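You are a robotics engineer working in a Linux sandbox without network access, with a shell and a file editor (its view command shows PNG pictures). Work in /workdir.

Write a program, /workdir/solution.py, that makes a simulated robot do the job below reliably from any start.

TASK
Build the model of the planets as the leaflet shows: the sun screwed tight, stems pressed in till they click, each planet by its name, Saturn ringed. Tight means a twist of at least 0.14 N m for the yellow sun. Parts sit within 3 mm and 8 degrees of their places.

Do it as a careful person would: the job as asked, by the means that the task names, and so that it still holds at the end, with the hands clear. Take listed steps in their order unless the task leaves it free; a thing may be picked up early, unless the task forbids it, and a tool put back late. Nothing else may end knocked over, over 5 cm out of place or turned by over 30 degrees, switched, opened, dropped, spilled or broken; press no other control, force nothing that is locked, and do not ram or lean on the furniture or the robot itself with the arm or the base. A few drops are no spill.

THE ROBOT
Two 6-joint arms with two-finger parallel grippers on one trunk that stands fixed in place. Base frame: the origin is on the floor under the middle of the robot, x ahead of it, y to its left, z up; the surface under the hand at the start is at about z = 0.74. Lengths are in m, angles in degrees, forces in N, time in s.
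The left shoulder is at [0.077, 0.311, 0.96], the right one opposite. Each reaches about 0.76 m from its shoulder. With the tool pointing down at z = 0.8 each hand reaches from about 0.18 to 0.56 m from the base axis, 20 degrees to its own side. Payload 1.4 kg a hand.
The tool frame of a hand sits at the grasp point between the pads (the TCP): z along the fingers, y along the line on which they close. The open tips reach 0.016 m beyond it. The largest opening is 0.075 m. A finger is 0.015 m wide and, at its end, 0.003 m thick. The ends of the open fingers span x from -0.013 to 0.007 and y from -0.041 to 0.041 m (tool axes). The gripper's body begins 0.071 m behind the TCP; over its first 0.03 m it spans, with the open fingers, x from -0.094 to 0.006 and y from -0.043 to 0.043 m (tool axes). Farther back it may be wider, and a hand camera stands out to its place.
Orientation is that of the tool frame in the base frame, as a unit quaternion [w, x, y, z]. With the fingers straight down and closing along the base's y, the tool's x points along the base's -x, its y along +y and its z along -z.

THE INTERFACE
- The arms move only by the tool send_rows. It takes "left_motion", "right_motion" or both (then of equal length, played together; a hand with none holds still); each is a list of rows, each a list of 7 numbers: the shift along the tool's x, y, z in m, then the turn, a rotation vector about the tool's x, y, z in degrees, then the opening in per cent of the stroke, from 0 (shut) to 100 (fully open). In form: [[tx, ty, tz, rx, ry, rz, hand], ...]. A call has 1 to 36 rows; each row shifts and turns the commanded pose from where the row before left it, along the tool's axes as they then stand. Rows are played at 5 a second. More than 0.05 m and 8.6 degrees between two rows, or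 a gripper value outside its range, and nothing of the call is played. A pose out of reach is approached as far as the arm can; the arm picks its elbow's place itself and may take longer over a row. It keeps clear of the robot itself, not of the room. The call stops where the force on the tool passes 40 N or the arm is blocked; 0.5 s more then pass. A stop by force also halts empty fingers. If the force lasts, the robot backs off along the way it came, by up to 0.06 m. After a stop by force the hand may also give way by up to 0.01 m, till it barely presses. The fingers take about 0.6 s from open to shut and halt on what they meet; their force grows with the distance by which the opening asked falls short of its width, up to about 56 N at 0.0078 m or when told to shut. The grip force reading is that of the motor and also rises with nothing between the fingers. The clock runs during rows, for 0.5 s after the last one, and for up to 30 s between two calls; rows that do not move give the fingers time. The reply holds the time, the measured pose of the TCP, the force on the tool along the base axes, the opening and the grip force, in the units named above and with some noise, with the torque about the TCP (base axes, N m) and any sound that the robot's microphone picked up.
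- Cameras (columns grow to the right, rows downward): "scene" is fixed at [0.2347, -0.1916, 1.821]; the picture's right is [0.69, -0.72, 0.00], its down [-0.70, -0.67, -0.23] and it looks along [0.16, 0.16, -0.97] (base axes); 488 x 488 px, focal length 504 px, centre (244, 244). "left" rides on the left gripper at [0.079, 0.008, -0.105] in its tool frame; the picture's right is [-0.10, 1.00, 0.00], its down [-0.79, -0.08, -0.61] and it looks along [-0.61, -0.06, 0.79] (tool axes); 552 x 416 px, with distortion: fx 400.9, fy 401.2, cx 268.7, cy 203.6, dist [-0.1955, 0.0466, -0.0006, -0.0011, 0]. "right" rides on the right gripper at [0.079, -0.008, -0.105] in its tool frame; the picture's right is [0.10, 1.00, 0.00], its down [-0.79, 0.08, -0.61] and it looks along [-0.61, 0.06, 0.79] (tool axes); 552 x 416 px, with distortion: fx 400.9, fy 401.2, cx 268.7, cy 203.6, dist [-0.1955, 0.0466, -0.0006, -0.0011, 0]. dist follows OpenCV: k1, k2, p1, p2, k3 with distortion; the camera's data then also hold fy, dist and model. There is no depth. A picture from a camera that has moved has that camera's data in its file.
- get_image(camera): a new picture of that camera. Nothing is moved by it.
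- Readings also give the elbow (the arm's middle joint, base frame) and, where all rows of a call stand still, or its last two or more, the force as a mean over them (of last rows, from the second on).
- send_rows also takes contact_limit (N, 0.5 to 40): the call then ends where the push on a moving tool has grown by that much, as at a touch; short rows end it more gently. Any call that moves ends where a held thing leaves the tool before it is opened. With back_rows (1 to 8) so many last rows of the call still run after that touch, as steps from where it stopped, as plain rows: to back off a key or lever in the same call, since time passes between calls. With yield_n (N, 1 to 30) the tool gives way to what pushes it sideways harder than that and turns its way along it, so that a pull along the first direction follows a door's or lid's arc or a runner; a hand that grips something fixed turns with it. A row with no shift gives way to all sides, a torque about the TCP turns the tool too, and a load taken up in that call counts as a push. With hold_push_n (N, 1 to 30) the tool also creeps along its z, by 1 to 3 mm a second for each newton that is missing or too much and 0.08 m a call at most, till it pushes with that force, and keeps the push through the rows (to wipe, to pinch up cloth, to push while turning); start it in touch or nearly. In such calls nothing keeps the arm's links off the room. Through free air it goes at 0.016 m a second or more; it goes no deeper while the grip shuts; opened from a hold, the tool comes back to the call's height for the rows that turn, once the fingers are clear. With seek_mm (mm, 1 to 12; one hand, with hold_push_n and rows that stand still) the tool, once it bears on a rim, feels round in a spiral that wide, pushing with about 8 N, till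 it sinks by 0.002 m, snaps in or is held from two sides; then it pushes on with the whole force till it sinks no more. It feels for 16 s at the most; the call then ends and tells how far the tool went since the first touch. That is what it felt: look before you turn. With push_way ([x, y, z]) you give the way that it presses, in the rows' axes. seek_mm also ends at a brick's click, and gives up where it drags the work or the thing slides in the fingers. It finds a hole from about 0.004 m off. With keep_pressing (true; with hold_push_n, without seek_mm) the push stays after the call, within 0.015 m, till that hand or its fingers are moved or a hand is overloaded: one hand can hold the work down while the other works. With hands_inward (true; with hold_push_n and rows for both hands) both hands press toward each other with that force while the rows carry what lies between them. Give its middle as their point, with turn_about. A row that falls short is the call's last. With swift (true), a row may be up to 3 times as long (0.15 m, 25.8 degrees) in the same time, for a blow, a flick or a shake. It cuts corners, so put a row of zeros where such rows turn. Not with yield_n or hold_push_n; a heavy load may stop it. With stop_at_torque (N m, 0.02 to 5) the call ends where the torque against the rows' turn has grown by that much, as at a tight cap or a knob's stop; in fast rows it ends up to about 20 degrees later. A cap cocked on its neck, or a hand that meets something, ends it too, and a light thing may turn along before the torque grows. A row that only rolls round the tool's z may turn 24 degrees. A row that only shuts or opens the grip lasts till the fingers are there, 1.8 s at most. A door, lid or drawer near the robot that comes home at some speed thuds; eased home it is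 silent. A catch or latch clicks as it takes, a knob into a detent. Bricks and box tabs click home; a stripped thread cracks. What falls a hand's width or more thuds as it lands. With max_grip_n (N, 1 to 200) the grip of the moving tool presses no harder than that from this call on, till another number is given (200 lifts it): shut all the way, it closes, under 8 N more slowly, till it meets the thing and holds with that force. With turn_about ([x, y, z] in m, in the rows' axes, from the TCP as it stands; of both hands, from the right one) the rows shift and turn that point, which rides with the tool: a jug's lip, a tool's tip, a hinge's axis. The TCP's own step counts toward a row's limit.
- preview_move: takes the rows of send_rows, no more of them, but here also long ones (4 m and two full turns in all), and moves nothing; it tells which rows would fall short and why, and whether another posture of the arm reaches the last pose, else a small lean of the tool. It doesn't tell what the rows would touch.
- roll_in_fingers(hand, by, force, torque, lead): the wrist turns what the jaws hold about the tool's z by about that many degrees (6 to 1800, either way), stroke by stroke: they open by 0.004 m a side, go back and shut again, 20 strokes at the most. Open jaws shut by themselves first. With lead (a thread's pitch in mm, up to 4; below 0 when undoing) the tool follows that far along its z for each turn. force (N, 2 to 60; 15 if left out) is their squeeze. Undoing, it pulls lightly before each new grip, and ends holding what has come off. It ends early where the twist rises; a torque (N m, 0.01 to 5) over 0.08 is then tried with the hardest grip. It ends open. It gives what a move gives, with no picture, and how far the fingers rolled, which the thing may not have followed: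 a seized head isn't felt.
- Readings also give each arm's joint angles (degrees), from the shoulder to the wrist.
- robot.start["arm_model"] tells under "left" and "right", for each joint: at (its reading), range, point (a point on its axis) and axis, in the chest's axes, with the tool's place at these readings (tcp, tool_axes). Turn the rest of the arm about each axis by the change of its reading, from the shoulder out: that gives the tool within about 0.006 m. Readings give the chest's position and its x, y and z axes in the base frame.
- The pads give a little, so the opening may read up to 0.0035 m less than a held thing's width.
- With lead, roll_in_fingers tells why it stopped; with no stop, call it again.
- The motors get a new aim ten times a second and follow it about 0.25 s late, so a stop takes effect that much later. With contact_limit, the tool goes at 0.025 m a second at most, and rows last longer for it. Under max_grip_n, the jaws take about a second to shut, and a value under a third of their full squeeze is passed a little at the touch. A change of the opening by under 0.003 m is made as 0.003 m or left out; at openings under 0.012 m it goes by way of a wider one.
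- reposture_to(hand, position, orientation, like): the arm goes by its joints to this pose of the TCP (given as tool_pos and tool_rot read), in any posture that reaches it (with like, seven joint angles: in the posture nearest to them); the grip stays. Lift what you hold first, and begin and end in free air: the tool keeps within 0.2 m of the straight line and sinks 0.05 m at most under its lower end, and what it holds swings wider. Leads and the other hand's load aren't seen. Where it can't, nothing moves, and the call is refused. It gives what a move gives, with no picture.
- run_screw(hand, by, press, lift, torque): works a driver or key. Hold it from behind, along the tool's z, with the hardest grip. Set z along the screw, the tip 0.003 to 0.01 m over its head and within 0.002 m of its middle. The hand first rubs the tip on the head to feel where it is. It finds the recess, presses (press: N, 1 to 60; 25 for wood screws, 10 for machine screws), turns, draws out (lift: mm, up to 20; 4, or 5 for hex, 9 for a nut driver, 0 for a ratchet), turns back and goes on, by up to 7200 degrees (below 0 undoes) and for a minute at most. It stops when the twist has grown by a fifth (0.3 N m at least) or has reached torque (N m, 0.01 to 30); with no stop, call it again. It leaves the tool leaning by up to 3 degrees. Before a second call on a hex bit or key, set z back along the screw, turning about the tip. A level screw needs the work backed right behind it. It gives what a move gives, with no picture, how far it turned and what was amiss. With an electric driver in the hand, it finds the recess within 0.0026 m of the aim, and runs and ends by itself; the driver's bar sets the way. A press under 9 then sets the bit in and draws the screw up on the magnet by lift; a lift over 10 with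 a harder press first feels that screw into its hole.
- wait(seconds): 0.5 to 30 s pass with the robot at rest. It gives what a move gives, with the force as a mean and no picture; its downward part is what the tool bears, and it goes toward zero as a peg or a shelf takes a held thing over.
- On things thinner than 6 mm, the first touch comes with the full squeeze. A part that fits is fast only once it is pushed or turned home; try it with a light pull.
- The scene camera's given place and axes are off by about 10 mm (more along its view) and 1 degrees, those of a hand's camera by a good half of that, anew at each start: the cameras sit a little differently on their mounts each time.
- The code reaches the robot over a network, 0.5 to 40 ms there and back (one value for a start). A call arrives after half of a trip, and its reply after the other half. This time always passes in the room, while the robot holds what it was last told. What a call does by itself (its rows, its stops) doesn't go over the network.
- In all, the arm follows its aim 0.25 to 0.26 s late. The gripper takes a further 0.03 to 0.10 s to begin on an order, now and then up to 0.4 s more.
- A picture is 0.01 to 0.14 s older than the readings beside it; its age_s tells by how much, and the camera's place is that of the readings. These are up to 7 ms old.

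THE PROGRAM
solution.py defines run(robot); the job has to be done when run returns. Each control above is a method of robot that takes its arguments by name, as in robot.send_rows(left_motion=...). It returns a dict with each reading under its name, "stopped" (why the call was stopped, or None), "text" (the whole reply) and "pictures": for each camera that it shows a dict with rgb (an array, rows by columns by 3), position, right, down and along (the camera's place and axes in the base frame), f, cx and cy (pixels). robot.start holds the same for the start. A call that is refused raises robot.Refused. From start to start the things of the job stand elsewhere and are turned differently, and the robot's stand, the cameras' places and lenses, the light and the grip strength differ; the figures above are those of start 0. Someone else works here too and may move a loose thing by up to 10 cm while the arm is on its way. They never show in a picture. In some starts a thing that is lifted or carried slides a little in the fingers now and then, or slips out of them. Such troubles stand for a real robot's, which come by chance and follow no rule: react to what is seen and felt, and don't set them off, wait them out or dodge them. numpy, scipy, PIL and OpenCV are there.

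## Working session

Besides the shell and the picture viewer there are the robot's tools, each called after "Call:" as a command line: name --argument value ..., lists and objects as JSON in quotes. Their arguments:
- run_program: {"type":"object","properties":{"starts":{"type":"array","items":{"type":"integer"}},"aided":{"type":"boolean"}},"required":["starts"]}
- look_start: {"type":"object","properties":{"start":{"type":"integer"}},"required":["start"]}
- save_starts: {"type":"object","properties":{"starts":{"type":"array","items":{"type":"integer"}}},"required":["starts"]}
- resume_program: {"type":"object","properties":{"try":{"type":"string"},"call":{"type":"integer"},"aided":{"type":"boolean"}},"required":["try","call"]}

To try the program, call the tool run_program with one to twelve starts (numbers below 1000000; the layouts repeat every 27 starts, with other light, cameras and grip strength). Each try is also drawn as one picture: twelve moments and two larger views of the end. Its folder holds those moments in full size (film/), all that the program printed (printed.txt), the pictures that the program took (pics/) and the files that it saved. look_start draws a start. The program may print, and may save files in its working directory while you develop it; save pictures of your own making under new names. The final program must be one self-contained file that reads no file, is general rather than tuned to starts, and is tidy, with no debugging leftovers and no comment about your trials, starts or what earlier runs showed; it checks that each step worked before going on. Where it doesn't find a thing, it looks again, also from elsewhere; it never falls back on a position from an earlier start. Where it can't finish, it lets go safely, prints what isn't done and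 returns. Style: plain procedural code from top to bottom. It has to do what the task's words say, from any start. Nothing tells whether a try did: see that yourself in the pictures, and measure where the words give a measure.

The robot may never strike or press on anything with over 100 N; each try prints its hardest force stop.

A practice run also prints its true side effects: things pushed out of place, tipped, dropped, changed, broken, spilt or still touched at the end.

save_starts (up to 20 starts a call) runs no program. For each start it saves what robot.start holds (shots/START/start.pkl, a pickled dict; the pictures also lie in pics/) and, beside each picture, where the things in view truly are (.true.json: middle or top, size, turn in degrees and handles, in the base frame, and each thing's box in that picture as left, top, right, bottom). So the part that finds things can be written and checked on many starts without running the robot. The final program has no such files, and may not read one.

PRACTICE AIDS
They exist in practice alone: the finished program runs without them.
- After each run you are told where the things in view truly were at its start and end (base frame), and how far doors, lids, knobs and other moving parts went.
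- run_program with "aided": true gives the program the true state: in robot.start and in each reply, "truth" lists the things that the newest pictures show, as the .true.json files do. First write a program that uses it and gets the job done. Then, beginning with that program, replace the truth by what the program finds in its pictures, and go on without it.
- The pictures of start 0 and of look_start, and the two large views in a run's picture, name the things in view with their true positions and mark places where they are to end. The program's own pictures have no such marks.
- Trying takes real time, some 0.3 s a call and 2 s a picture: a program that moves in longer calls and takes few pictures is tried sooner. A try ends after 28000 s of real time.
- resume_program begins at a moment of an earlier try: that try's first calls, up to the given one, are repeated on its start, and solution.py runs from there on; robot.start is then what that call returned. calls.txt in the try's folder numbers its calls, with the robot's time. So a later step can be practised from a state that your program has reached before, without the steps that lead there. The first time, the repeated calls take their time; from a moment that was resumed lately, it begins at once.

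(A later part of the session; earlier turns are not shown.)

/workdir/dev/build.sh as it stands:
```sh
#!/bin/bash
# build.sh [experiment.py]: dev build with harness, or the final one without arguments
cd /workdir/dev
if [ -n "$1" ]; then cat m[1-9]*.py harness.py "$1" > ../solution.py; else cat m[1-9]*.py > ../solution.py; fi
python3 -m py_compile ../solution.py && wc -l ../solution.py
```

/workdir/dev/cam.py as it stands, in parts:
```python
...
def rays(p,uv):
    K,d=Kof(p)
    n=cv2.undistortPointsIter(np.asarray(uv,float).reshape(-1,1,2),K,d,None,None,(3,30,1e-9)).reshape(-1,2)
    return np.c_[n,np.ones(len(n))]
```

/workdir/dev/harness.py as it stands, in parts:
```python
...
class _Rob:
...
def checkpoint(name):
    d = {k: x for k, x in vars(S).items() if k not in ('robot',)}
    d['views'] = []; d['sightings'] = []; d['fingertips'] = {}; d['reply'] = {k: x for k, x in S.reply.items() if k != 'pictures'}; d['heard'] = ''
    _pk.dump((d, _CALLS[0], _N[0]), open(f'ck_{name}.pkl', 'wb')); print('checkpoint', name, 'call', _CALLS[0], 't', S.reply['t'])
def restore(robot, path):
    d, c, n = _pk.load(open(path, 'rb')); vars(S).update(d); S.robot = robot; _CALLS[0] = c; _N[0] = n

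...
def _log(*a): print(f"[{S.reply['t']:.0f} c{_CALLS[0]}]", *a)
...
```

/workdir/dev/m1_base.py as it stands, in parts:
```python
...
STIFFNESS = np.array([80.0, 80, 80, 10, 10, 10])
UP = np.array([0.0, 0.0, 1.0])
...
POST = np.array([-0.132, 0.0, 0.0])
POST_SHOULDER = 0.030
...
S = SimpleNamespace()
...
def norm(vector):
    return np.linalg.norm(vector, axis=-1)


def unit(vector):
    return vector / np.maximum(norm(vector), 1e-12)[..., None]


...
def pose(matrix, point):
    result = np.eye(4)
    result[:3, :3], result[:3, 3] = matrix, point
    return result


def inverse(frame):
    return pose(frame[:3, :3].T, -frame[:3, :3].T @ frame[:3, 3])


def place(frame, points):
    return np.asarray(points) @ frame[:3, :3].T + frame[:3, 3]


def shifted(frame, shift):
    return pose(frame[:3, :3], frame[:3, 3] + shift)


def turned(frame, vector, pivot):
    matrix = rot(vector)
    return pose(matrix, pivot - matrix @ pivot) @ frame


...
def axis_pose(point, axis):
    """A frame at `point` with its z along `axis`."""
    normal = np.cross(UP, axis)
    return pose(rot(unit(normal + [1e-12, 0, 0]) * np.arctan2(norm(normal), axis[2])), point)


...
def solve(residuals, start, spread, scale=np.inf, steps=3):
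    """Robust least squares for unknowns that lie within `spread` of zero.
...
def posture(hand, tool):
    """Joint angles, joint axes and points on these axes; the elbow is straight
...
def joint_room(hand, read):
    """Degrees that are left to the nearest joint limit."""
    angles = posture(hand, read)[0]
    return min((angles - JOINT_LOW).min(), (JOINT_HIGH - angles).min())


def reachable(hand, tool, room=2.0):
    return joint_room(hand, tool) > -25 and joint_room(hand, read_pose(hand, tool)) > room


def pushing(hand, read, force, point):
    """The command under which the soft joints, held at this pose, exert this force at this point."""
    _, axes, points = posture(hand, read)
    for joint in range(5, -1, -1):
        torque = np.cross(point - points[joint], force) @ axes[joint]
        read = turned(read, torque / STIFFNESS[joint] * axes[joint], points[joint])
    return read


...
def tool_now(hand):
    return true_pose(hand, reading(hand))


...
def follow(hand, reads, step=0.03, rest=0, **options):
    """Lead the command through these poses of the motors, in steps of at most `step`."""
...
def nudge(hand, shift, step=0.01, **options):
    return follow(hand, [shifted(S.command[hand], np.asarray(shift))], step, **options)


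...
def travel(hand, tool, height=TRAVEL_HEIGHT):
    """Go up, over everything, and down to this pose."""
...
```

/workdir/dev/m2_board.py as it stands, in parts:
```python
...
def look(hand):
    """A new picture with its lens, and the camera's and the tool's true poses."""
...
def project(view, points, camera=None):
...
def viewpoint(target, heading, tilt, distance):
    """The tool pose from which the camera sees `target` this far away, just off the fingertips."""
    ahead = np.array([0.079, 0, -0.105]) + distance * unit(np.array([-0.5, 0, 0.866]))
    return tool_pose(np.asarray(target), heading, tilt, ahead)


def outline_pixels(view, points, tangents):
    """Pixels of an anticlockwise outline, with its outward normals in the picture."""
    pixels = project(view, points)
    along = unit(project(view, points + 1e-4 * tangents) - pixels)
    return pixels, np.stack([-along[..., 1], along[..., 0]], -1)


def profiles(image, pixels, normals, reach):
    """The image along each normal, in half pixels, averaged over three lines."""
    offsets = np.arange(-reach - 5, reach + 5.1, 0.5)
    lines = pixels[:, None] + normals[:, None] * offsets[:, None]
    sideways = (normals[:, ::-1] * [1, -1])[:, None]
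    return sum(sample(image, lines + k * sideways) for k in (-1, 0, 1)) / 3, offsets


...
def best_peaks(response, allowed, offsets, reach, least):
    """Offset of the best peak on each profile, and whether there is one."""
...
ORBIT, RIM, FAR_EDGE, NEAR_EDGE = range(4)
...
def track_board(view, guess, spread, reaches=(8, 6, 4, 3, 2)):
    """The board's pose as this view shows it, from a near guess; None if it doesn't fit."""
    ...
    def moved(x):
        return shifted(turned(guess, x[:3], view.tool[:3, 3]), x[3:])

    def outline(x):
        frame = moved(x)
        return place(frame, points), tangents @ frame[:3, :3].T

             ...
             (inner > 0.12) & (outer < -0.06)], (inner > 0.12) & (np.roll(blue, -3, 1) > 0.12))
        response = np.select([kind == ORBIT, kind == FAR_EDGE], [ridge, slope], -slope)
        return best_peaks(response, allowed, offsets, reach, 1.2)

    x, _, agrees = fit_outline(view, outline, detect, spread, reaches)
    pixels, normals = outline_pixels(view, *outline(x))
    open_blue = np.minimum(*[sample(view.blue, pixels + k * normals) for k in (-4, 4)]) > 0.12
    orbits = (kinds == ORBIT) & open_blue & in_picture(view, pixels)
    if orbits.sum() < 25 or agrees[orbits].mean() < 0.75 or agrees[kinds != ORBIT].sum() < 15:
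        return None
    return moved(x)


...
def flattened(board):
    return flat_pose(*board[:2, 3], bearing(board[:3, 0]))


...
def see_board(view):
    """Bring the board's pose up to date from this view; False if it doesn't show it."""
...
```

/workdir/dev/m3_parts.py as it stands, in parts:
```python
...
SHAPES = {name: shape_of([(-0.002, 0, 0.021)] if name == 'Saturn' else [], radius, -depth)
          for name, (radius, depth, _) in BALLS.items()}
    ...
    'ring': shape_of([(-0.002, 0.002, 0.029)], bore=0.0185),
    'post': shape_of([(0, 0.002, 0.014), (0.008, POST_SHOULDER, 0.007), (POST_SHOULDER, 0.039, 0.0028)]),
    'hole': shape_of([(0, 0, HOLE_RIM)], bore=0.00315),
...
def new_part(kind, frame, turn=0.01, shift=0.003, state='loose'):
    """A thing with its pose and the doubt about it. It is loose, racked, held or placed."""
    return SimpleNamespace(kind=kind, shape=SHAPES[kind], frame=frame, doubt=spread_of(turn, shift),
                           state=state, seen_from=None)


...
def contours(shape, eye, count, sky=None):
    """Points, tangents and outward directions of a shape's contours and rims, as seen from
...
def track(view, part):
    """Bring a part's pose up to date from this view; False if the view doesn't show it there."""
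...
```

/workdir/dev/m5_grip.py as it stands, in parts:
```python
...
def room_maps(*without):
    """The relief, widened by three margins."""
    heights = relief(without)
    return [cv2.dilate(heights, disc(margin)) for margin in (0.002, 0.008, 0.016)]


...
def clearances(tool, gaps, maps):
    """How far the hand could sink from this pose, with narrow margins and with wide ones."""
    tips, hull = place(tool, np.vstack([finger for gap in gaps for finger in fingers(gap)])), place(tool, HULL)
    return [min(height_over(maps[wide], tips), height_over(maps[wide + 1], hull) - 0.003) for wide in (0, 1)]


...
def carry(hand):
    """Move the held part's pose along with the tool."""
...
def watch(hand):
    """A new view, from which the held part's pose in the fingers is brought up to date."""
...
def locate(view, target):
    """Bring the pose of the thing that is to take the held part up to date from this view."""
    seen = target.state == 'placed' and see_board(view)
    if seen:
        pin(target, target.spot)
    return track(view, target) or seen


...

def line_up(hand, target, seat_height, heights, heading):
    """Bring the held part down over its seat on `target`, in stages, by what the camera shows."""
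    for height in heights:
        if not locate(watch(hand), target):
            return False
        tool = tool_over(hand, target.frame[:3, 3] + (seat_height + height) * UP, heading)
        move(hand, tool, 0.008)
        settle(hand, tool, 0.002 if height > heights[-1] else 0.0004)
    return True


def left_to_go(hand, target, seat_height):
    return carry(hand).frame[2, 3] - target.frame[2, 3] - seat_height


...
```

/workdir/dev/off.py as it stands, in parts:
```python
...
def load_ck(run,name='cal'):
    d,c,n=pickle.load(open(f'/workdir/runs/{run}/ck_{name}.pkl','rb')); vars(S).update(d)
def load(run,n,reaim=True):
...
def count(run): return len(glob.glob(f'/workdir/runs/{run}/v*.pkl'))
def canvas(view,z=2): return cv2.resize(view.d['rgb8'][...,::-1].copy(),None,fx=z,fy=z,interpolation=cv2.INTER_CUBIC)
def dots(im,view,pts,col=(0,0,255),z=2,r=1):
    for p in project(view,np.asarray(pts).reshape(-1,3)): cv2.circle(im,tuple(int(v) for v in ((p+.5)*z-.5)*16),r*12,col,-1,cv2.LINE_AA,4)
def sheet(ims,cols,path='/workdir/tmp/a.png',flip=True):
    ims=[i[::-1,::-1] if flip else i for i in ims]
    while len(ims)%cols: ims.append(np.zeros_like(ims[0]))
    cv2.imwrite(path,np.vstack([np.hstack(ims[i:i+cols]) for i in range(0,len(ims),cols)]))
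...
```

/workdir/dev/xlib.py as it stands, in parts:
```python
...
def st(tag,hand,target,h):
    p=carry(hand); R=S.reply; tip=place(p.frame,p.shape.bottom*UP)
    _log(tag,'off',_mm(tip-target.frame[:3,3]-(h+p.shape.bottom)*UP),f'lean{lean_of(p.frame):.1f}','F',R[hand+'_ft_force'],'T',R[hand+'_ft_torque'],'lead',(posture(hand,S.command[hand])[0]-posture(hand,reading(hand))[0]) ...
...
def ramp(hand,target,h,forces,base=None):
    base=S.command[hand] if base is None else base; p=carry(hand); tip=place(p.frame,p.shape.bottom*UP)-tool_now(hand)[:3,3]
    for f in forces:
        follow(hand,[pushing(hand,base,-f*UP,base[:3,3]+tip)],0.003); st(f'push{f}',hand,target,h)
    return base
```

```bash
cd /workdir; d=$(ls -d runs/* | tail -1); echo $d; grep -v ' v[0-9]* ' $d/printed.txt | cut -c1-220
```

```text
runs/014_start3
[285 c199] servo off [ 1.5 -0.8 13.7] lean0.5 F [0.6, -0.2, -1.3] T [-0.02, 0.01, -0.04] lead [-0.1 -0.8 -0.8  1.6 -0.  -0.2]  []
[289 c205] servo off [ 0.2 -0.3 13.9] lean0.6 F [-3.6, 1.7, -1.4] T [-0.04, -0.04, 0.01] lead [-0.  -0.6 -1.   1.6  0.1 -0.2]  []
[290 c206] down off [ 0.2 -0.2 13.8] lean0.6 F [-1.4, 0.2, -1.0] T [-0.02, 0.03, 0.03] lead [ 0.  -0.4 -0.8  1.2  0.2 -0.2]  []
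[290 c207] down off [ 0.5 -0.4 12.3] lean0.4 F [-2.4, 1.2, -0.1] T [0.03, -0.01, 0.03] lead [-0.  -0.7 -0.5  0.9  0.1 -0.2]  []
[291 c208] down off [ 2. -1.5 12.8] lean0.8 F [2.7, -0.7, 0.1] T [0.05, 0.08, -0.04] lead [-0.1 -0.4 -0.3  0.9 -0.  -0.2]  []
[291 c209] seen off [ 2.1 -1.8 13.3] lean0.8 F [2.7, -0.7, 0.1] T [0.05, 0.08, -0.04] lead [-0.1 -0.4 -0.3  0.9 -0.  -0.2]  []
[292 c210] push1 off [ 0.7 -1.1 11.9] lean0.7 F [0.5, -1.5, 0.7] T [0.02, 0.08, 0.0] lead [-0.1 -0.2 -0.6  1.6  0.1 -0.1]  []
[293 c211] push2 off [ 0.7 -0.8 11.7] lean0.5 F [-2.7, -0.1, 1.0] T [0.05, -0.01, 0.03] lead [ 0.  -0.2 -0.2  1.6  0.2 -0.2]  []
[294 c212] push4 off [ 0.9 -0.2 11.7] lean0.5 F [-2.7, 0.6, 3.5] T [-0.02, 0.03, -0.02] lead [ 0.1  0.3  0.2  2.2  0.2 -0.2]  []
[295 c213] push6 off [ 0.5 -0.3 11.5] lean0.4 F [-1.7, 1.6, 5.8] T [-0.01, -0.04, -0.03] lead [-0.   0.6  0.7  2.8  0.1 -0.1]  []
[295 c214] seen off [ 0.7 -0.9 12. ] lean0.4 F [-1.7, 1.6, 5.8] T [-0.01, -0.04, -0.03] lead [-0.   0.6  0.7  2.8  0.1 -0.1]  []
checkpoint sunon call 214 t 295.1
```

```bash
cd /workdir/dev; cat > x5.py <<'E'
def run(robot):
    restore(_Rob(robot),'/workdir/runs/014_start3/ck_sunon.pkl')
    post=S.placed['post']; t=post.frame[:3,3]+0.04*UP
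    for hd,d in ((75,0.24),(90,0.24)):
        tool=viewpoint(t,hd,52,d); tool=shifted(tool,max(0.80-tool[2,3],0)*UP)
        _log(tool[:3,3],reachable('right',tool),joint_room('right',tool))
        if reachable('right',tool):
            travel('right',tool,0.88); v=look('right'); _log(see_board(v),v.n)
E
cat xlib.py x5.py > /tmp/x.py; ./build.sh /tmp/x.py; python3 - <<'E'
exec(open('/workdir/dev/off.py').read())
load_ck('014_start3','sunon')
t=S.placed['post'].frame[:3,3]+0.04*UP
for hd in (45,55,65,75,90):
  for tl in (45,52,58):
    tool=viewpoint(t,hd,tl,0.26); print(hd,tl,tool[:3,3],joint_room('right',tool),clearances(tool,[.075],room_maps()))
E
```

```text
1694 ../solution.py
45 45 [0.2271 0.0447 0.8485] 39.25415361652918 [np.float64(-0.008128150757993998), np.float64(-0.008128150757993998)]
45 52 [0.2235 0.0411 0.8333] 30.42686616197895 [np.float64(-0.041867269075560265), np.float64(-0.041867269075560265)]
45 58 [0.2215 0.0391 0.82  ] 24.264322662420454 [np.float64(-0.07100245074460032), np.float64(-0.07100245074460032)]
55 45 [0.2433 0.0311 0.8485] 36.16084396791962 [np.float64(-0.008128150757993998), np.float64(-0.008128150757993998)]
55 52 [0.2404 0.027  0.8333] 26.89923669213971 [np.float64(-0.041867269075560265), np.float64(-0.041867269075560265)]
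55 58 [0.2388 0.0246 0.82  ] 20.445539756117086 [np.float64(-0.07100245074460032), np.float64(-0.07100245074460032)]
65 45 [0.2616 0.0206 0.8485] 36.2997210835851 [np.float64(-0.008128150757993998), np.float64(-0.008128150757993998)]
65 52 [0.2594 0.016  0.8333] 27.058121054414528 [np.float64(-0.041867269075560265), np.float64(-0.041867269075560265)]
65 58 [0.2582 0.0134 0.82  ] 20.61814613734387 [np.float64(-0.07100245074460032), np.float64(-0.07100245074460032)]
75 45 [0.2814 0.0134 0.8485] 39.66432393033321 [np.float64(0.05687184685782021), np.float64(0.05687184685782021)]
75 52 [0.2801 0.0085 0.8333] 30.89307625785341 [np.float64(0.023132728540253947), np.float64(0.023132728540253947)]
75 58 [0.2793 0.0057 0.82  ] 24.767218321427208 [np.float64(-0.006002453128786109), np.float64(-0.006002453128786109)]
90 45 [0.3127 0.0092 0.8485] 50.44917582749804 [np.float64(0.07160838802950675), np.float64(0.07160838802950675)]
90 52 [0.3127 0.0042 0.8333] 43.085887680069845 [np.float64(0.05755213813140936), np.float64(0.05755213813140936)]
90 58 [0.3127 0.0013 0.82  ] 37.8662873457707 [np.float64(0.043997558792142843), np.float64(0.043997558792142843)]
```

```bash
cd /workdir/dev; sed -i 's/for hd,d in ((75,0.24),(90,0.24)):/for hd,d in ((90,0.24),(95,0.21)):/; s/viewpoint(t,hd,52,d)/viewpoint(t,hd,58,d)/' x5.py; cat xlib.py x5.py > /tmp/x.py; ./build.sh /tmp/x.py
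```

```text
1694 ../solution.py
```

Call:
resume_program --try "014_start3" --call 214

```text
start 3: the program ran to its end; ended at 305 s after 5 calls; force stops 0; side effects: sm sun is still touched; picture: runs/015_start3/film.png
truly, at the start (base frame, m): planet board middle [0.515, 0.083, 0.77], turned -84.0 degrees; grey planet middle [0.513, -0.276, 0.754], turned -89.0 degrees; cream planet middle [0.447, -0.197, 0.757], turned -89.0 degrees; blue planet middle [0.581, -0.274, 0.757], turned -89.0 degrees; red planet middle [0.512, -0.196, 0.755], turned -89.0 degrees; orange planet middle [0.652, -0.193, 0.766], turned -89.0 degrees; planet ring middle [0.632, 0.41, 0.755], turned -90.0 degrees; beige planet middle [0.653, -0.273, 0.762], turned -89.0 degrees; teal planet middle [0.448, -0.277, 0.76], turned -89.0 degrees; purple planet middle [0.58, -0.194, 0.759], turned -89.0 degrees; short silver stem middle [0.391, 0.317, 0.749], turned 156.0 degrees; long gold stem middle [0.435, 0.4, 0.786], turned -90.0 degrees; short silver stem middle [0.48, 0.33, 0.771], turned -90.0 degrees; long gold stem middle [0.48, 0.4, 0.786], turned -90.0 degrees; short silver stem middle [0.525, 0.33, 0.771], turned -90.0 degrees; long gold stem middle [0.525, 0.4, 0.786], turned -90.0 degrees
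truly, at the end (base frame, m): planet board middle [0.4, 0.04, 0.77], turned -46.0 degrees; grey planet middle [0.513, -0.276, 0.754], turned -89.0 degrees; cream planet middle [0.447, -0.197, 0.757], turned -89.0 degrees; blue planet middle [0.581, -0.274, 0.757], turned -89.0 degrees; red planet middle [0.512, -0.196, 0.755], turned -89.0 degrees; orange planet middle [0.652, -0.193, 0.766], turned -89.0 degrees; planet ring middle [0.632, 0.41, 0.755], turned -90.0 degrees; beige planet middle [0.653, -0.273, 0.762], turned -89.0 degrees; teal planet middle [0.448, -0.277, 0.76], turned -89.0 degrees; purple planet middle [0.58, -0.194, 0.759], turned -89.0 degrees; short silver stem middle [0.39, 0.317, 0.749], turned 175.0 degrees; long gold stem middle [0.435, 0.4, 0.786], turned -90.0 degrees; short silver stem middle [0.48, 0.33, 0.771], turned -90.0 degrees; long gold stem middle [0.48, 0.4, 0.786], turned -90.0 degrees; short silver stem middle [0.525, 0.33, 0.771], turned -90.0 degrees; long gold stem middle [0.525, 0.4, 0.786], turned -90.0 degrees
[295 c214] [0.3127 0.0213 0.8193] True 40.39779181027549
[303 c216] travel r [312.7 21.3 819.3] head90 tilt58 room41
[303 c217] True 65
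[303 c217] [0.3196 0.0516 0.8182] True 44.681861487427874
[305 c218] travel r [319.6 51.6 818.2] head95 tilt58 room44
[305 c219] True 66
```

```bash
cd /workdir; cat > /tmp/t9.py <<'E'
exec(open('/workdir/dev/off.py').read())
load_ck('014_start3','sunon')
ims=[]
for n in (65,66):
    v=load('015_start3',n); im=canvas(v,4)
    c=np.int32(project(v,S.placed['post'].frame[:3,3]+.045*UP)*4)
    ims.append(cv2.getRectSubPix(im,(760,900),(float(c[0]),float(c[1]))))
sheet(ims,2)
E
python3 /tmp/t9.py
```

```text
(no output)
```

View /workdir/tmp/a.png

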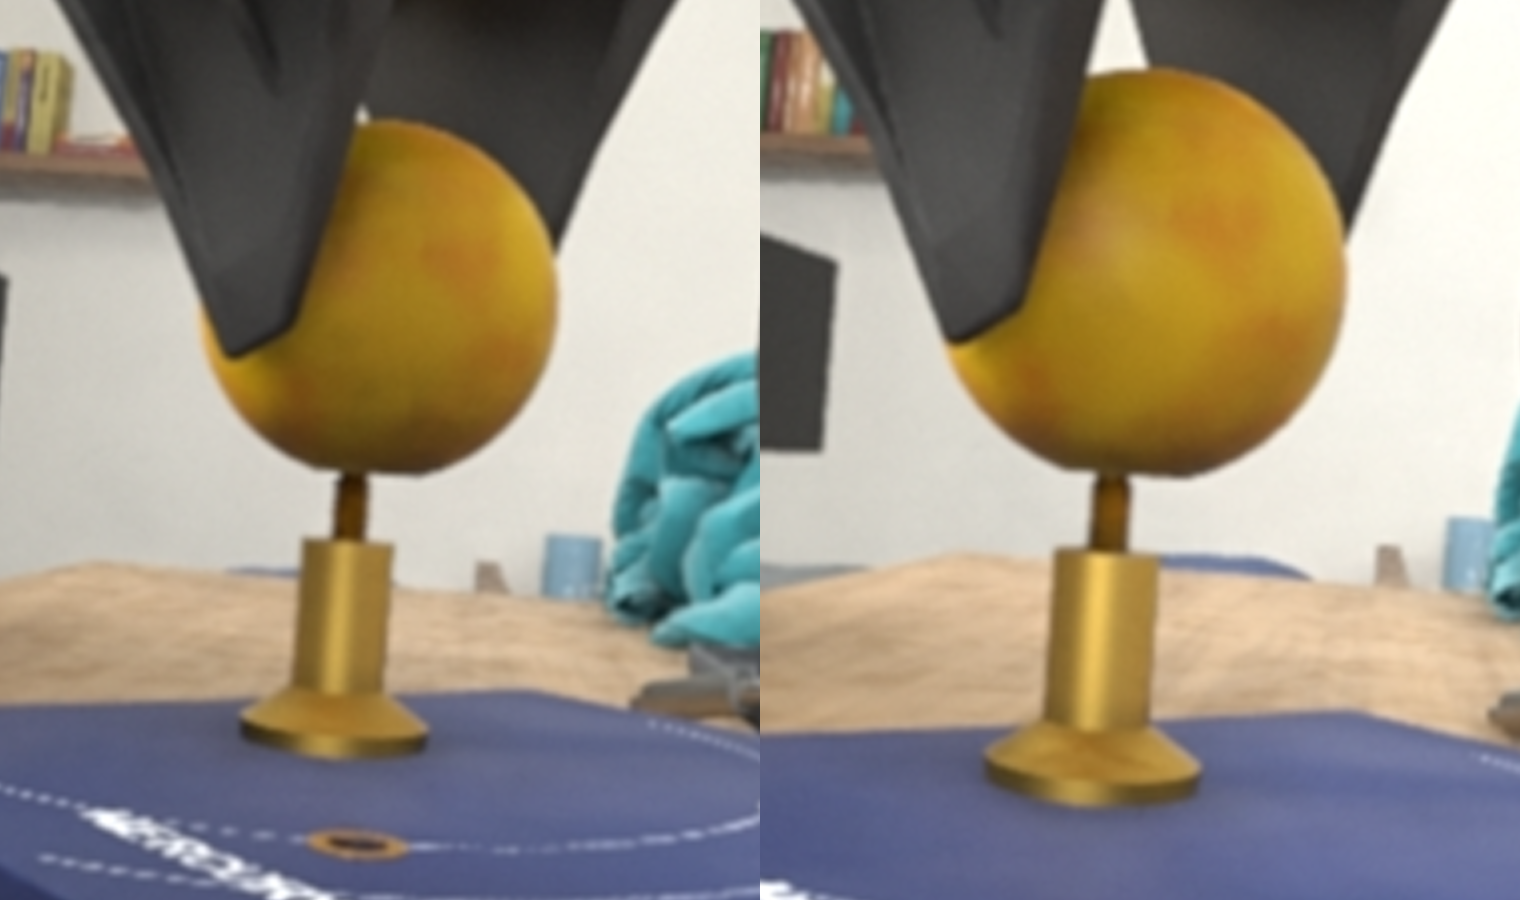

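```bash
cd /workdir; cat > /tmp/t10.py <<'E'
exec(open('/workdir/dev/off.py').read())
load_ck('014_start3','sunon')
sun=S.held['left']; post=S.placed['post']
vs=[load('014_start3',64),load('015_start3',65),load('015_start3',66)]
B=flattened(S.board); rays=[]
S.parts=[]
for v in vs:
    b=track_board(v,B,np.array([0.01, 0.01, 0.01, 0.004, 0.004, 0.004]))
    p=new_part('sun',axis_pose(place(b,POST+.065*UP),UP),0.01,0.005); r=track(v,p); r=track(v,p)
    e=place(inverse(b),v.camera[:3,3]); c=place(inverse(b),p.frame[:3,3])
    q=new_part('post',b@pose(np.eye(3),POST),0.01,0.001); track(v,q)
    print(v.n,r,round(p.quality,2),(c-POST)*1e3,norm(c-e),'post',(place(inverse(b),q.frame[:3,3])-POST)*1e3,q.quality)
    rays.append((e,unit(c-e),norm(c-e)))
A=sum(np.eye(3)-np.outer(d,d) for e,d,_ in rays); x=np.linalg.solve(A,sum((np.eye(3)-np.outer(d,d))@e for e,d,_ in rays))
print('tri',(x-POST)*1e3,[round(27*norm(x-e)/l,2) for e,d,l in rays],[norm(np.cross(x-e,d))*1e3 for e,d,_ in rays])
E
python3 /tmp/t10.py
```

```text
Traceback (most recent call last):
  File "/tmp/t10.py", line 9, in <module>
    p=new_part('sun',axis_pose(place(b,POST+.065*UP),UP),0.01,0.005); r=track(v,p); r=track(v,p)
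                               ~~~~~^^^^^^^^^^^^^^^^
  File "/workdir/dev/m1_base.py", line 129, in place
    return np.asarray(points) @ frame[:3, :3].T + frame[:3, 3]
                                ~~~~~^^^^^^^^
TypeError: 'NoneType' object is not subscriptable
```

```bash
cd /workdir; python3 - <<'E'
s=open('/tmp/t10.py').read()
s=s.replace("    p=new_part('sun'","""    if b is None:
        q=new_part('post',B@pose(np.eye(3),POST),0.005,0.004); print('postref',track(v,q),track(v,q),q.quality); b=shifted(B,q.frame[:3,3]-place(B,POST))
    p=new_part('sun'""")
open('/tmp/t10.py','w').write(s)
E
python3 /tmp/t10.py
```

```text
postref True True 0.6591928251121076
64 True 0.9 [ 0.9985 -0.173  67.3244] 0.1326213743206939 post [-0.1813 -0.0035  0.1926] 0.6547085201793722
65 True 0.67 [ 1.5892  1.4259 66.3134] 0.2417124162819515 post [-0.742   1.0281 -0.2498] 0.5781990521327014
66 True 0.67 [ 2.0126  0.7705 66.3264] 0.20969039175817805 post [-0.0602  0.2134  0.0287] 0.548936170212766
tri [ 3.1438  0.0715 66.1456] [np.float64(27.5), np.float64(26.77), np.float64(26.83)] [np.float64(0.032069437625159875), np.float64(0.07430928544727793), np.float64(0.07519888264461837)]
```

```bash
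cd /workdir; cat > /tmp/t11.py <<'E'
exec(open('/workdir/dev/off.py').read())
load_ck('014_start3','sunon'); S.parts=[]
v=load('014_start3',64); B=flattened(S.board)
b=track_board(v,B,np.array([0.01, 0.01, 0.01, 0.004, 0.004, 0.004]))
p=new_part('sun',axis_pose(place(b,POST+[.00314,0.00007,.06615]),UP),0.01,0.005)
eye=place(inverse(p.frame),v.camera[:3,3])
pts,tan,out=contours(p.shape,eye,36)
pix,nor=outline_pixels(v,place(p.frame,pts),tan)
for name,img in (('root',v.root),('lin',v.rgb),('sq',v.rgb**2.2/255**1.2)):
    val,off=profiles(img,pix,nor,5); st=norm(ndimage.gaussian_filter1d(val,1.6,axis=1,order=1))
    o,ok=best_peaks(st,True,off,5,0.0); print(name,np.round(o,1))
im=canvas(v,4); dots(im,v,place(p.frame,pts),z=4,r=2); c=np.int32(project(v,p.frame[:3,3])*4)
sheet([cv2.getRectSubPix(im,(900,900),(float(c[0]),float(c[1])))],1)
print(v.focal,v.centre,v.dist)
E
python3 /tmp/t11.py
```

```text
Traceback (most recent call last):
  File "/tmp/t11.py", line 5, in <module>
    p=new_part('sun',axis_pose(place(b,POST+[.00314,0.00007,.06615]),UP),0.01,0.005)
                               ~~~~~^^^^^^^^^^^^^^^^^^^^^^^^^^^^^^^^
  File "/workdir/dev/m1_base.py", line 129, in place
    return np.asarray(points) @ frame[:3, :3].T + frame[:3, 3]
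                                ~~~~~^^^^^^^^
TypeError: 'NoneType' object is not subscriptable
```

View /workdir/tmp/a.png

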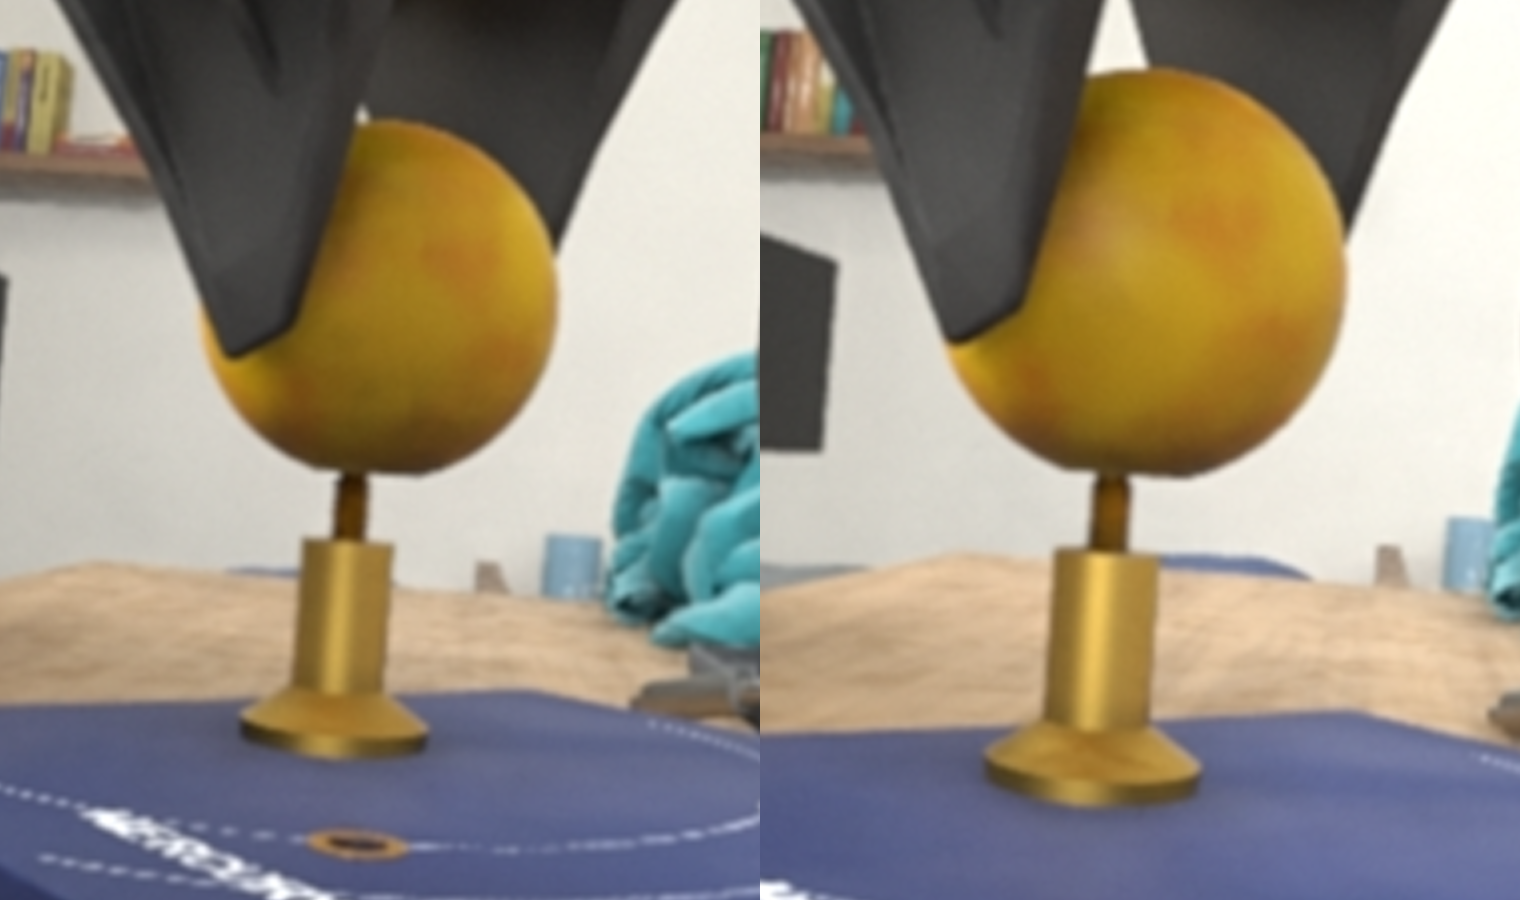

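```bash
cd /workdir; cat > /tmp/t12.py <<'E'
exec(open('/workdir/dev/off.py').read())
load_ck('014_start3','sunon')
src=open('/workdir/dev/m2_board.py').read()
src=src.replace("    if orbits.sum() < 25","    global DBG; DBG=(outline(x)[0],agrees,kinds,orbits,moved(x)); print(orbits.sum(),agrees[orbits].mean(),agrees[kinds != ORBIT].sum(),x)\n    if orbits.sum() < 25")
exec(src)
v=load('014_start3',64); B=flattened(S.board)
for sp in ([0.006, 0.006, 0.01, 0.003, 0.003, 0.002],[0.01, 0.01, 0.01, 0.004, 0.004, 0.004]):
    b=track_board(v,B,np.array(sp))
P,ag,k,orb,b=DBG
im=canvas(v,2); dots(im,v,P[ag],(0,255,0),r=2); dots(im,v,P[~ag&orb],(0,0,255),r=2);dots(im,v,P[~ag&~orb],(255,0,255),r=1)
sheet([im],1)
E
python3 /tmp/t12.py
```

```text
24 1.0 55 [ 0.0031 -0.0018  0.0009 -0.0006  0.0007 -0.0017]
24 1.0 55 [ 0.0036 -0.0025  0.001  -0.0007  0.0006 -0.0017]
```

View /workdir/tmp/a.png

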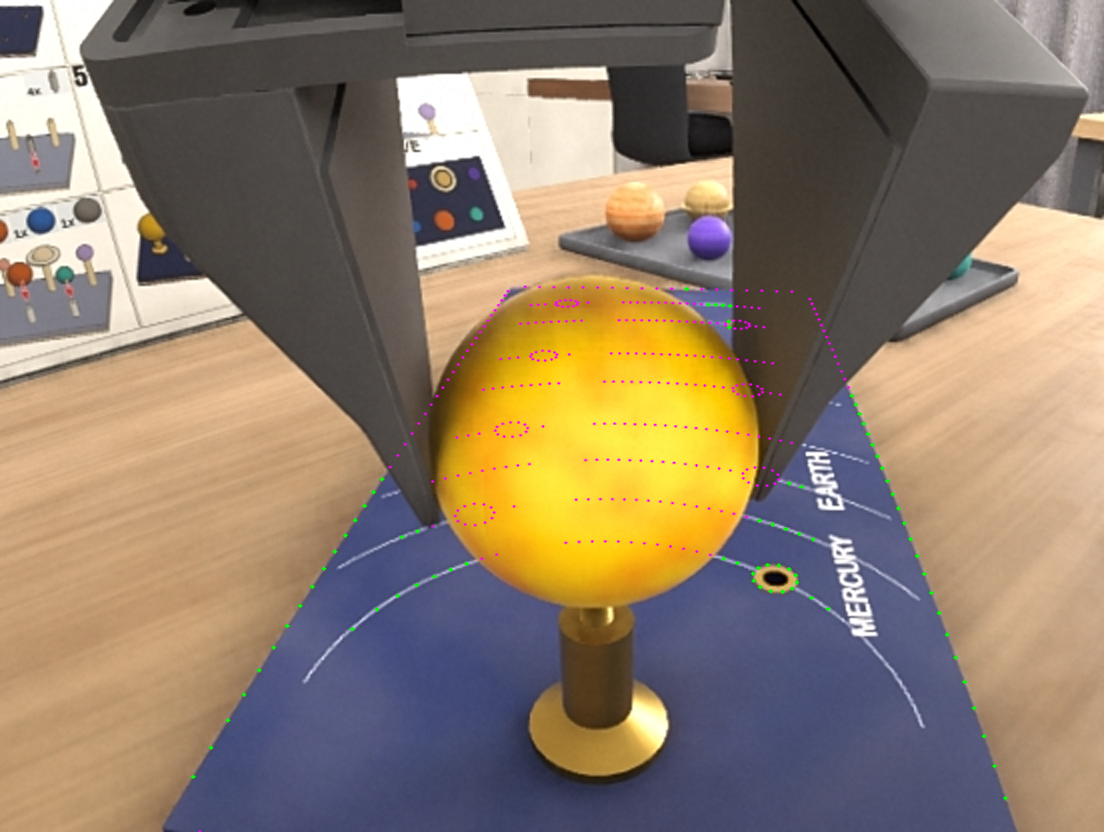

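```bash
cd /workdir; python3 - <<'E'
def sub(f,a,b):
    s=open(f).read(); assert s.count(a)==1,(f,a,s.count(a)); open(f,'w').write(s.replace(a,b))
sub('dev/m2_board.py',"if orbits.sum() < 25 or","if orbits.sum() < (25 if reaches[0] > 8 else 12) or")
sub('dev/m3_parts.py',"(POST_SHOULDER, 0.039, 0.0028)","(POST_SHOULDER, 0.041, 0.0025)")
E
python3 /tmp/t10.py; python3 /tmp/t11.py
```

```text
64 True 0.9 [ 1.3043  0.4705 66.2394] 0.13262469234430235 post [ 0.2428  0.3597 -0.7602] 0.6651982378854625
65 True 0.67 [ 1.5892  1.4259 66.3134] 0.2417124162819515 post [-0.5186  0.8737 -0.1687] 0.5767441860465117
66 True 0.67 [ 2.0126  0.7705 66.3264] 0.20969039175817805 post [-0.0909  0.2237  0.0517] 0.5774058577405857
tri [ 2.1933  0.6719 66.1154] [np.float64(27.17), np.float64(26.89), np.float64(26.97)] [np.float64(0.32979477777590216), np.float64(0.21390979670379398), np.float64(0.1885370456510401)]
root [-1.3 -1.4 -1.7 -2.7 -2.6 -1.4  4.5 -1.2 -1.1 -3.6 -2.9  2.2 -1.2 -0.2  1.   1.7  1.8  2.6 -2.7  1.7  4.2  4.1  3.5  3.8  3.6  3.8  3.7  3.2  2.7  2.2  1.8  1.1  0.8  0.3 -0.3 -0.9]
lin [-1.4 -1.5 -1.8 -2.4 -2.2 -1.4  4.4 -1.3 -1.1 -1.  -2.9  2.2 -0.6  0.   1.2  1.8  1.8  2.8 -3.3  1.5  4.1  4.   3.8  3.9  3.7  3.8  3.6  3.1  2.6  2.2  1.7  1.1  0.7  0.1 -0.4 -1. ]
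sq [-1.7 -1.8 -2.1 -1.8 -1.8 -1.5 -1.9 -1.3 -1.1 -1.  -3.   2.4  0.8  0.4  1.4  2.1  1.9  3.  -4.3  0.8  3.7  3.8  4.1  3.9  3.6  3.6  3.5  2.9  2.4  1.9  1.5  0.9  0.4 -0.1 -0.6 -1.2]
[400.9 401.2] [268.2 203.1] [-0.1955  0.0466 -0.0006 -0.0011  0.    ]
```

View /workdir/tmp/a.png

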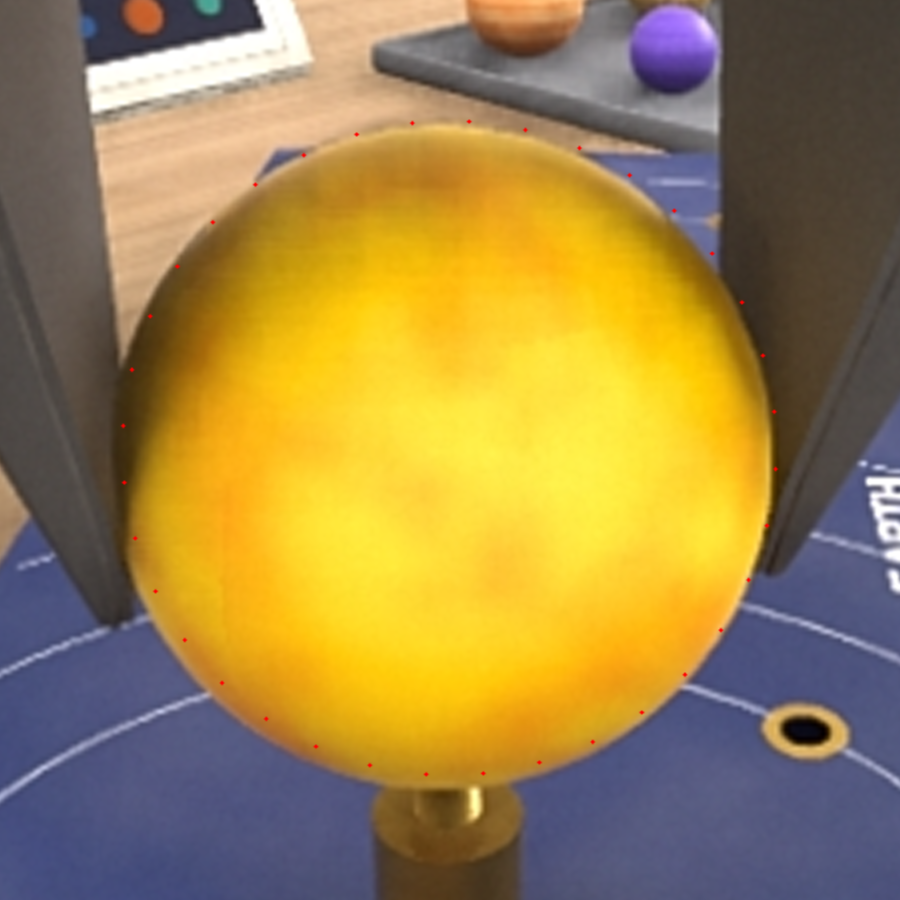

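```bash
cd /workdir/dev; python3 - <<'E'
def sub(f,a,b):
    s=open(f).read(); assert s.count(a)==1,(f,a,s.count(a)); open(f,'w').write(s.replace(a,b))
sub('m1_base.py','''def pushing(hand, read, force, point):
    """The command under which the soft joints, held at this pose, exert this force at this point."""
    _, axes, points = posture(hand, read)
    for joint in range(5, -1, -1):
        torque = np.cross(point - points[joint], force) @ axes[joint]
        read = turned(read, torque / STIFFNESS[joint] * axes[joint], points[joint])
    return read
''','''def bent(hand, read, angles):
    """This pose after the joints have turned on by these angles."""
    _, axes, points = posture(hand, read)
    for joint in range(5, -1, -1):
        read = turned(read, angles[joint] * axes[joint], points[joint])
    return read


def pushing(hand, read, force, point):
    """The command under which the soft joints, held at this pose, exert this force at this point."""
    _, axes, points = posture(hand, read)
    return bent(hand, read, (np.cross(point - np.array(points), force) * axes).sum(1) / STIFFNESS)
''')
s=open('m5_grip.py').read()
i=s.index("def line_up(")
j=s.index("def left_to_go(")
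s=s[:i]+'''def foot_of(part):
    return place(part.frame, part.shape.bottom * UP)


def miss_of(hand, target, height):
    """The way from the held part's foot to the point at this height over the target."""
    return target.frame[:3, 3] + height * UP - foot_of(carry(hand))


def come_down(hand, goal):
    """Lead the command down to `goal` in the one way that always leaves each joint's play on the same side."""
    aside = bent(hand, shifted(goal, 0.016 * UP), np.radians([0.9, 0, 0, 0, 1, 1]))
    follow(hand, [aside], 0.012, rest=1)
    follow(hand, [shifted(goal, 0.008 * UP), goal], 0.004, rest=1)


def correction(hand, target, height):
    """The command that brings the held part upright, with its foot at this height over the target."""
    part, command = carry(hand), S.command[hand]
    foot = command[:3, 3] + foot_of(part) - tool_now(hand)[:3, 3]
    return shifted(turned(command, np.cross(part.frame[:3, 2], UP), foot), miss_of(hand, target, height))


def line_up(hand, target, height):
    """Bring the held part's foot just over this height on the target, by what the camera shows."""
    for above in (0.014, 0.003, 0.003, 0.003, 0.003, 0.003):
        if not locate(watch(hand), target):
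            return False
        miss = miss_of(hand, target, height + above)
        if norm(miss[:2]) < 0.0005 and abs(miss[2]) < 0.0015:
            break
        come_down(hand, correction(hand, target, height + above))
    return True


'''+s[j:]
open('m5_grip.py','w').write(s)
E
cat > x4.py <<'E'
_come_down=come_down
def run(robot):
    restore(_Rob(robot),'/workdir/runs/012_start3/ck_sunover.pkl')
    S.placed['post'].shape=SHAPES['post']
    hand='left'; post=S.placed['post']; h=POST_SHOULDER+0.025
    for above in (0.008,0.003,0.003,0.003,0.003):
        locate(watch(hand),post); st('seen',hand,post,h)
        come_down(hand,correction(hand,post,0.041+above))
    locate(watch(hand),post); st('seen',hand,post,h)
    for k in range(3):
        nudge(hand,-0.0015*UP,0.0015); st('down',hand,post,h)
    locate(watch(hand),post); st('seen',hand,post,h)
    ramp(hand,post,h,(1,2,4,6))
    locate(watch(hand),post); st('seen',hand,post,h)
    checkpoint('sunon')
E
cat xlib.py x4.py > /tmp/x.py; ./build.sh /tmp/x.py
```

```text
1730 ../solution.py
```

Call:
resume_program --try "012_start3" --call 198

```text
start 3: the program ran to its end; ended at 307 s after 25 calls; force stops 0; side effects: sm sun is still touched; picture: runs/016_start3/film.png
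truly, at the start (base frame, m): planet board middle [0.515, 0.083, 0.77], turned -84.0 degrees; grey planet middle [0.513, -0.276, 0.754], turned -89.0 degrees; cream planet middle [0.447, -0.197, 0.757], turned -89.0 degrees; blue planet middle [0.581, -0.274, 0.757], turned -89.0 degrees; red planet middle [0.512, -0.196, 0.755], turned -89.0 degrees; orange planet middle [0.652, -0.193, 0.766], turned -89.0 degrees; planet ring middle [0.632, 0.41, 0.755], turned -90.0 degrees; beige planet middle [0.653, -0.273, 0.762], turned -89.0 degrees; teal planet middle [0.448, -0.277, 0.76], turned -89.0 degrees; purple planet middle [0.58, -0.194, 0.759], turned -89.0 degrees; short silver stem middle [0.391, 0.317, 0.749], turned 156.0 degrees; long gold stem middle [0.435, 0.4, 0.786], turned -90.0 degrees; short silver stem middle [0.48, 0.33, 0.771], turned -90.0 degrees; long gold stem middle [0.48, 0.4, 0.786], turned -90.0 degrees; short silver stem middle [0.525, 0.33, 0.771], turned -90.0 degrees; long gold stem middle [0.525, 0.4, 0.786], turned -90.0 degrees
truly, at the end (base frame, m): planet board middle [0.399, 0.04, 0.77], turned -46.0 degrees; grey planet middle [0.513, -0.276, 0.754], turned -89.0 degrees; cream planet middle [0.447, -0.197, 0.757], turned -89.0 degrees; blue planet middle [0.581, -0.274, 0.757], turned -89.0 degrees; red planet middle [0.512, -0.196, 0.755], turned -89.0 degrees; orange planet middle [0.652, -0.193, 0.766], turned -89.0 degrees; planet ring middle [0.632, 0.41, 0.755], turned -90.0 degrees; beige planet middle [0.653, -0.273, 0.762], turned -89.0 degrees; teal planet middle [0.448, -0.277, 0.76], turned -89.0 degrees; purple planet middle [0.58, -0.194, 0.759], turned -89.0 degrees; short silver stem middle [0.39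, 0.317, 0.749], turned 175.0 degrees; long gold stem middle [0.435, 0.4, 0.786], turned -90.0 degrees; short silver stem middle [0.48, 0.33, 0.771], turned -90.0 degrees; long gold stem middle [0.48, 0.4, 0.786], turned -90.0 degrees; short silver stem middle [0.525, 0.33, 0.771], turned -90.0 degrees; long gold stem middle [0.525, 0.4, 0.786], turned -90.0 degrees
8] v64 post/placed ok q0.86 s0.70 at[312. 129.1 760. ] d[0.4 0.4 0.2] lean0.1 intool[24.5 0.2 68.8]
[294 c208] seen off [-0.9 0.5 12.8] lean0.4 F [0.9, 0.9, -0.2] T [0.04, 0.05, -0.04] lead [ 0.1 -0.5 -0.3  0.9  0.3 -0.2]  []
[297 c211] v65 sun/held ok q0.83 s0.88 at[312.9 128.5 829.4] d[-0. 0. -0.] lean0.2 intool[-2.9 -0.3 6.8]
[297 c211] v65 post/placed ok q0.80 s0.78 at[312. 129. 760.2] d[0.3 0.3 0.4] lean0.2 intool[27.5 -0.1 69. ]
[297 c211] seen off [ 1. -0.5 14.3] lean0.2 F [-0.4, -0.2, 0.8] T [0.0, 0.05, -0.03] lead [ 0.1 -0.5 -0.3  1.1  0.1 -0.3]  []
[301 c214] v66 sun/held ok q0.86 s0.88 at[310.5 129.8 829.4] d[ 0. -0. 0.] lean0.1 intool[-2.9 -0.3 6.8]
[301 c214] v66 post/placed ok q0.82 s0.73 at[312.1 128.9 760. ] d[0.4 0.3 0.4] lean0.2 intool[24.9 0.3 70.4]
[301 c214] seen off [-1.6 0.8 14.3] lean0.1 F [-0.2, 0.5, 0.4] T [0.01, 0.05, 0.0] lead [ 0.  -0.1 -0.7  1.2  0.1 -0.3]  []
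[302 c215] down off [-1.2 -0. 12.7] lean0.1 F [-0.9, 2.0, 2.1] T [0.02, 0.12, -0.07] lead [-0.  -0.3 -0.6  1.3  0.2 -0.3]  []
[302 c216] down off [-1.9 -0.2 11.1] lean0.1 F [2.3, 0.1, 0.5] T [-0.01, 0.07, -0.06] lead [-0.1 -0.2 -0.7  1.3  0.2 -0.4]  []
[303 c217] down off [-1.1 0.1 10.2] lean0.2 F [-1.2, 1.5, 1.0] T [-0.05, 0.04, -0.02] lead [-0.2 -0.2 -0.5  1.1 -0.  -0.3]  []
[303 c218] v67 sun/held ok q0.86 s0.88 at[310.9 129. 825.2] d[0. 0. 0.] lean0.2 intool[-2.9 -0.2 6.8]
[303 c218] v67 post/placed ok q0.86 s0.63 at[311.9 128.9 760. ] d[0.3 0.3 0.3] lean0.2 intool[23.9 0.4 66.2]
[303 c218] seen off [-1.  0.1 10.1] lean0.2 F [-1.2, 1.5, 1.0] T [-0.05, 0.04, -0.02] lead [-0.2 -0.2 -0.5  1.1 -0.  -0.3]  []
[304 c219] push1 off [-1.4 1.2 7.7] lean0.3 F [1.2, -0.3, 0.4] T [0.02, -0.11, -0.05] lead [-0.1 -0.4 -0.5  1.7 -0.  -0.1]  []
[305 c220] push2 off [-1.3 1.6 7.6] lean0.4 F [0.7, -1.8, 1.9] T [0.03, -0.09, 0.04] lead [-0.1 -0.3 -0.3  2.  -0.1 -0.1]  []
[306 c221] push4 off [-0.8 2.3 7.4] lean0.4 F [-4.5, 1.0, 3.4] T [-0.01, -0.21, 0.09] lead [ 0.1  0.1  0.1  2.7 -0.  -0.2]  []
[307 c222] push6 off [-1.7 1.3 7.4] lean0.5 F [0.0, 0.7, 6.8] T [-0.06, 0.0, -0.07] lead [-0.2  0.5  0.4  3.3 -0.2 -0.3]  []
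[307 c223] v68 sun/held ok q0.93 s0.88 at[310.3 130. 822.5] d[-0. 0. -0.] lean0.5 intool[-2.9 -0.2 6.8]
[307 c223] v68 post/placed ok q0.89 s0.53 at[310.9 129.6 760.2] d[ 0.2 0.3 -0. ] lean0.1 intool[22.4 -0.4 63.6]
[307 c223] seen off [-0.7 0.6 7.3] lean0.5 F [0.0, 0.7, 6.8] T [-0.06, 0.0, -0.07] lead [-0.2  0.5  0.4  3.3 -0.2 -0.3]  []
checkpoint sunon call 223 t 307.2
```

```bash
cd /workdir; grep -v ' v[0-9]* ' runs/016_start3/printed.txt | head -6 | cut -c1-200; cat runs/016_start3/calls.txt | sed -n '199,215p' | tr '\n' ';'; ls runs/016_start3/pics | tail -3; cat $(ls runs/016_start3/pics/*left*.json | tail -1)
```

```text
[285 c199] seen off [ 1.6 -0.8 13.6] lean0.5 F [0.6, -0.2, -1.3] T [-0.02, 0.01, -0.04] lead [-0.1 -0.8 -0.8  1.6 -0.  -0.2]  []
[288 c202] seen off [ 1.7 0.1 22.7] lean0.4 F [0.1, -0.3, -0.3] T [0.02, 0.03, 0.01] lead [ 0.3 -0.3 -0.2  0.7  0.6  0.1]  []
[291 c205] seen off [ 0.5 -0.5 14.1] lean0.4 F [0.1, -0.1, 0.9] T [-0.02, 0.04, -0.03] lead [ 0.2 -0.3 -0.4  1.2  0.4  0. ]  []
[294 c208] seen off [-0.9 0.5 12.8] lean0.4 F [0.9, 0.9, -0.2] T [0.04, 0.05, -0.04] lead [ 0.1 -0.5 -0.3  0.9  0.3 -0.2]  []
[297 c211] seen off [ 1. -0.5 14.3] lean0.2 F [-0.4, -0.2, 0.8] T [0.0, 0.05, -0.03] lead [ 0.1 -0.5 -0.3  1.1  0.1 -0.3]  []
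[301 c214] seen off [-1.6 0.8 14.3] lean0.1 F [-0.2, 0.5, 0.4] T [0.01, 0.05, 0.0] lead [ 0.  -0.1 -0.7  1.2  0.1 -0.3]  []
199 284.9 s get_image;200 286.1 s send_rows;201 288.0 s send_rows;202 288.0 s get_image;203 289.1 s send_rows;204 291.1 s send_rows;205 291.1 s get_image;206 292.3 s send_rows;207 294.2 s send_rows;208 294.2 s get_image;209 295.5 s send_rows;210 297.4 s send_rows;211 297.4 s get_image;212 298.7 s send_rows;213 300.6 s send_rows;214 300.6 s get_image;215 301.5 s send_rows;252_left.png
257_left.json
257_left.png
{"position": [0.2126, 0.207, 0.8901], "right": [0.5899, 0.8071, 0.0236], "down": [0.3955, -0.3142, 0.8631], "along": [0.704, -0.4998, -0.5045], "f": 400.9, "cx": 268.7, "cy": 203.6, "fy": 401.2, "dist": [-0.1955, 0.0466, -0.0006, -0.0011, 0], "model": "radial", "age_s": 0.109}
```

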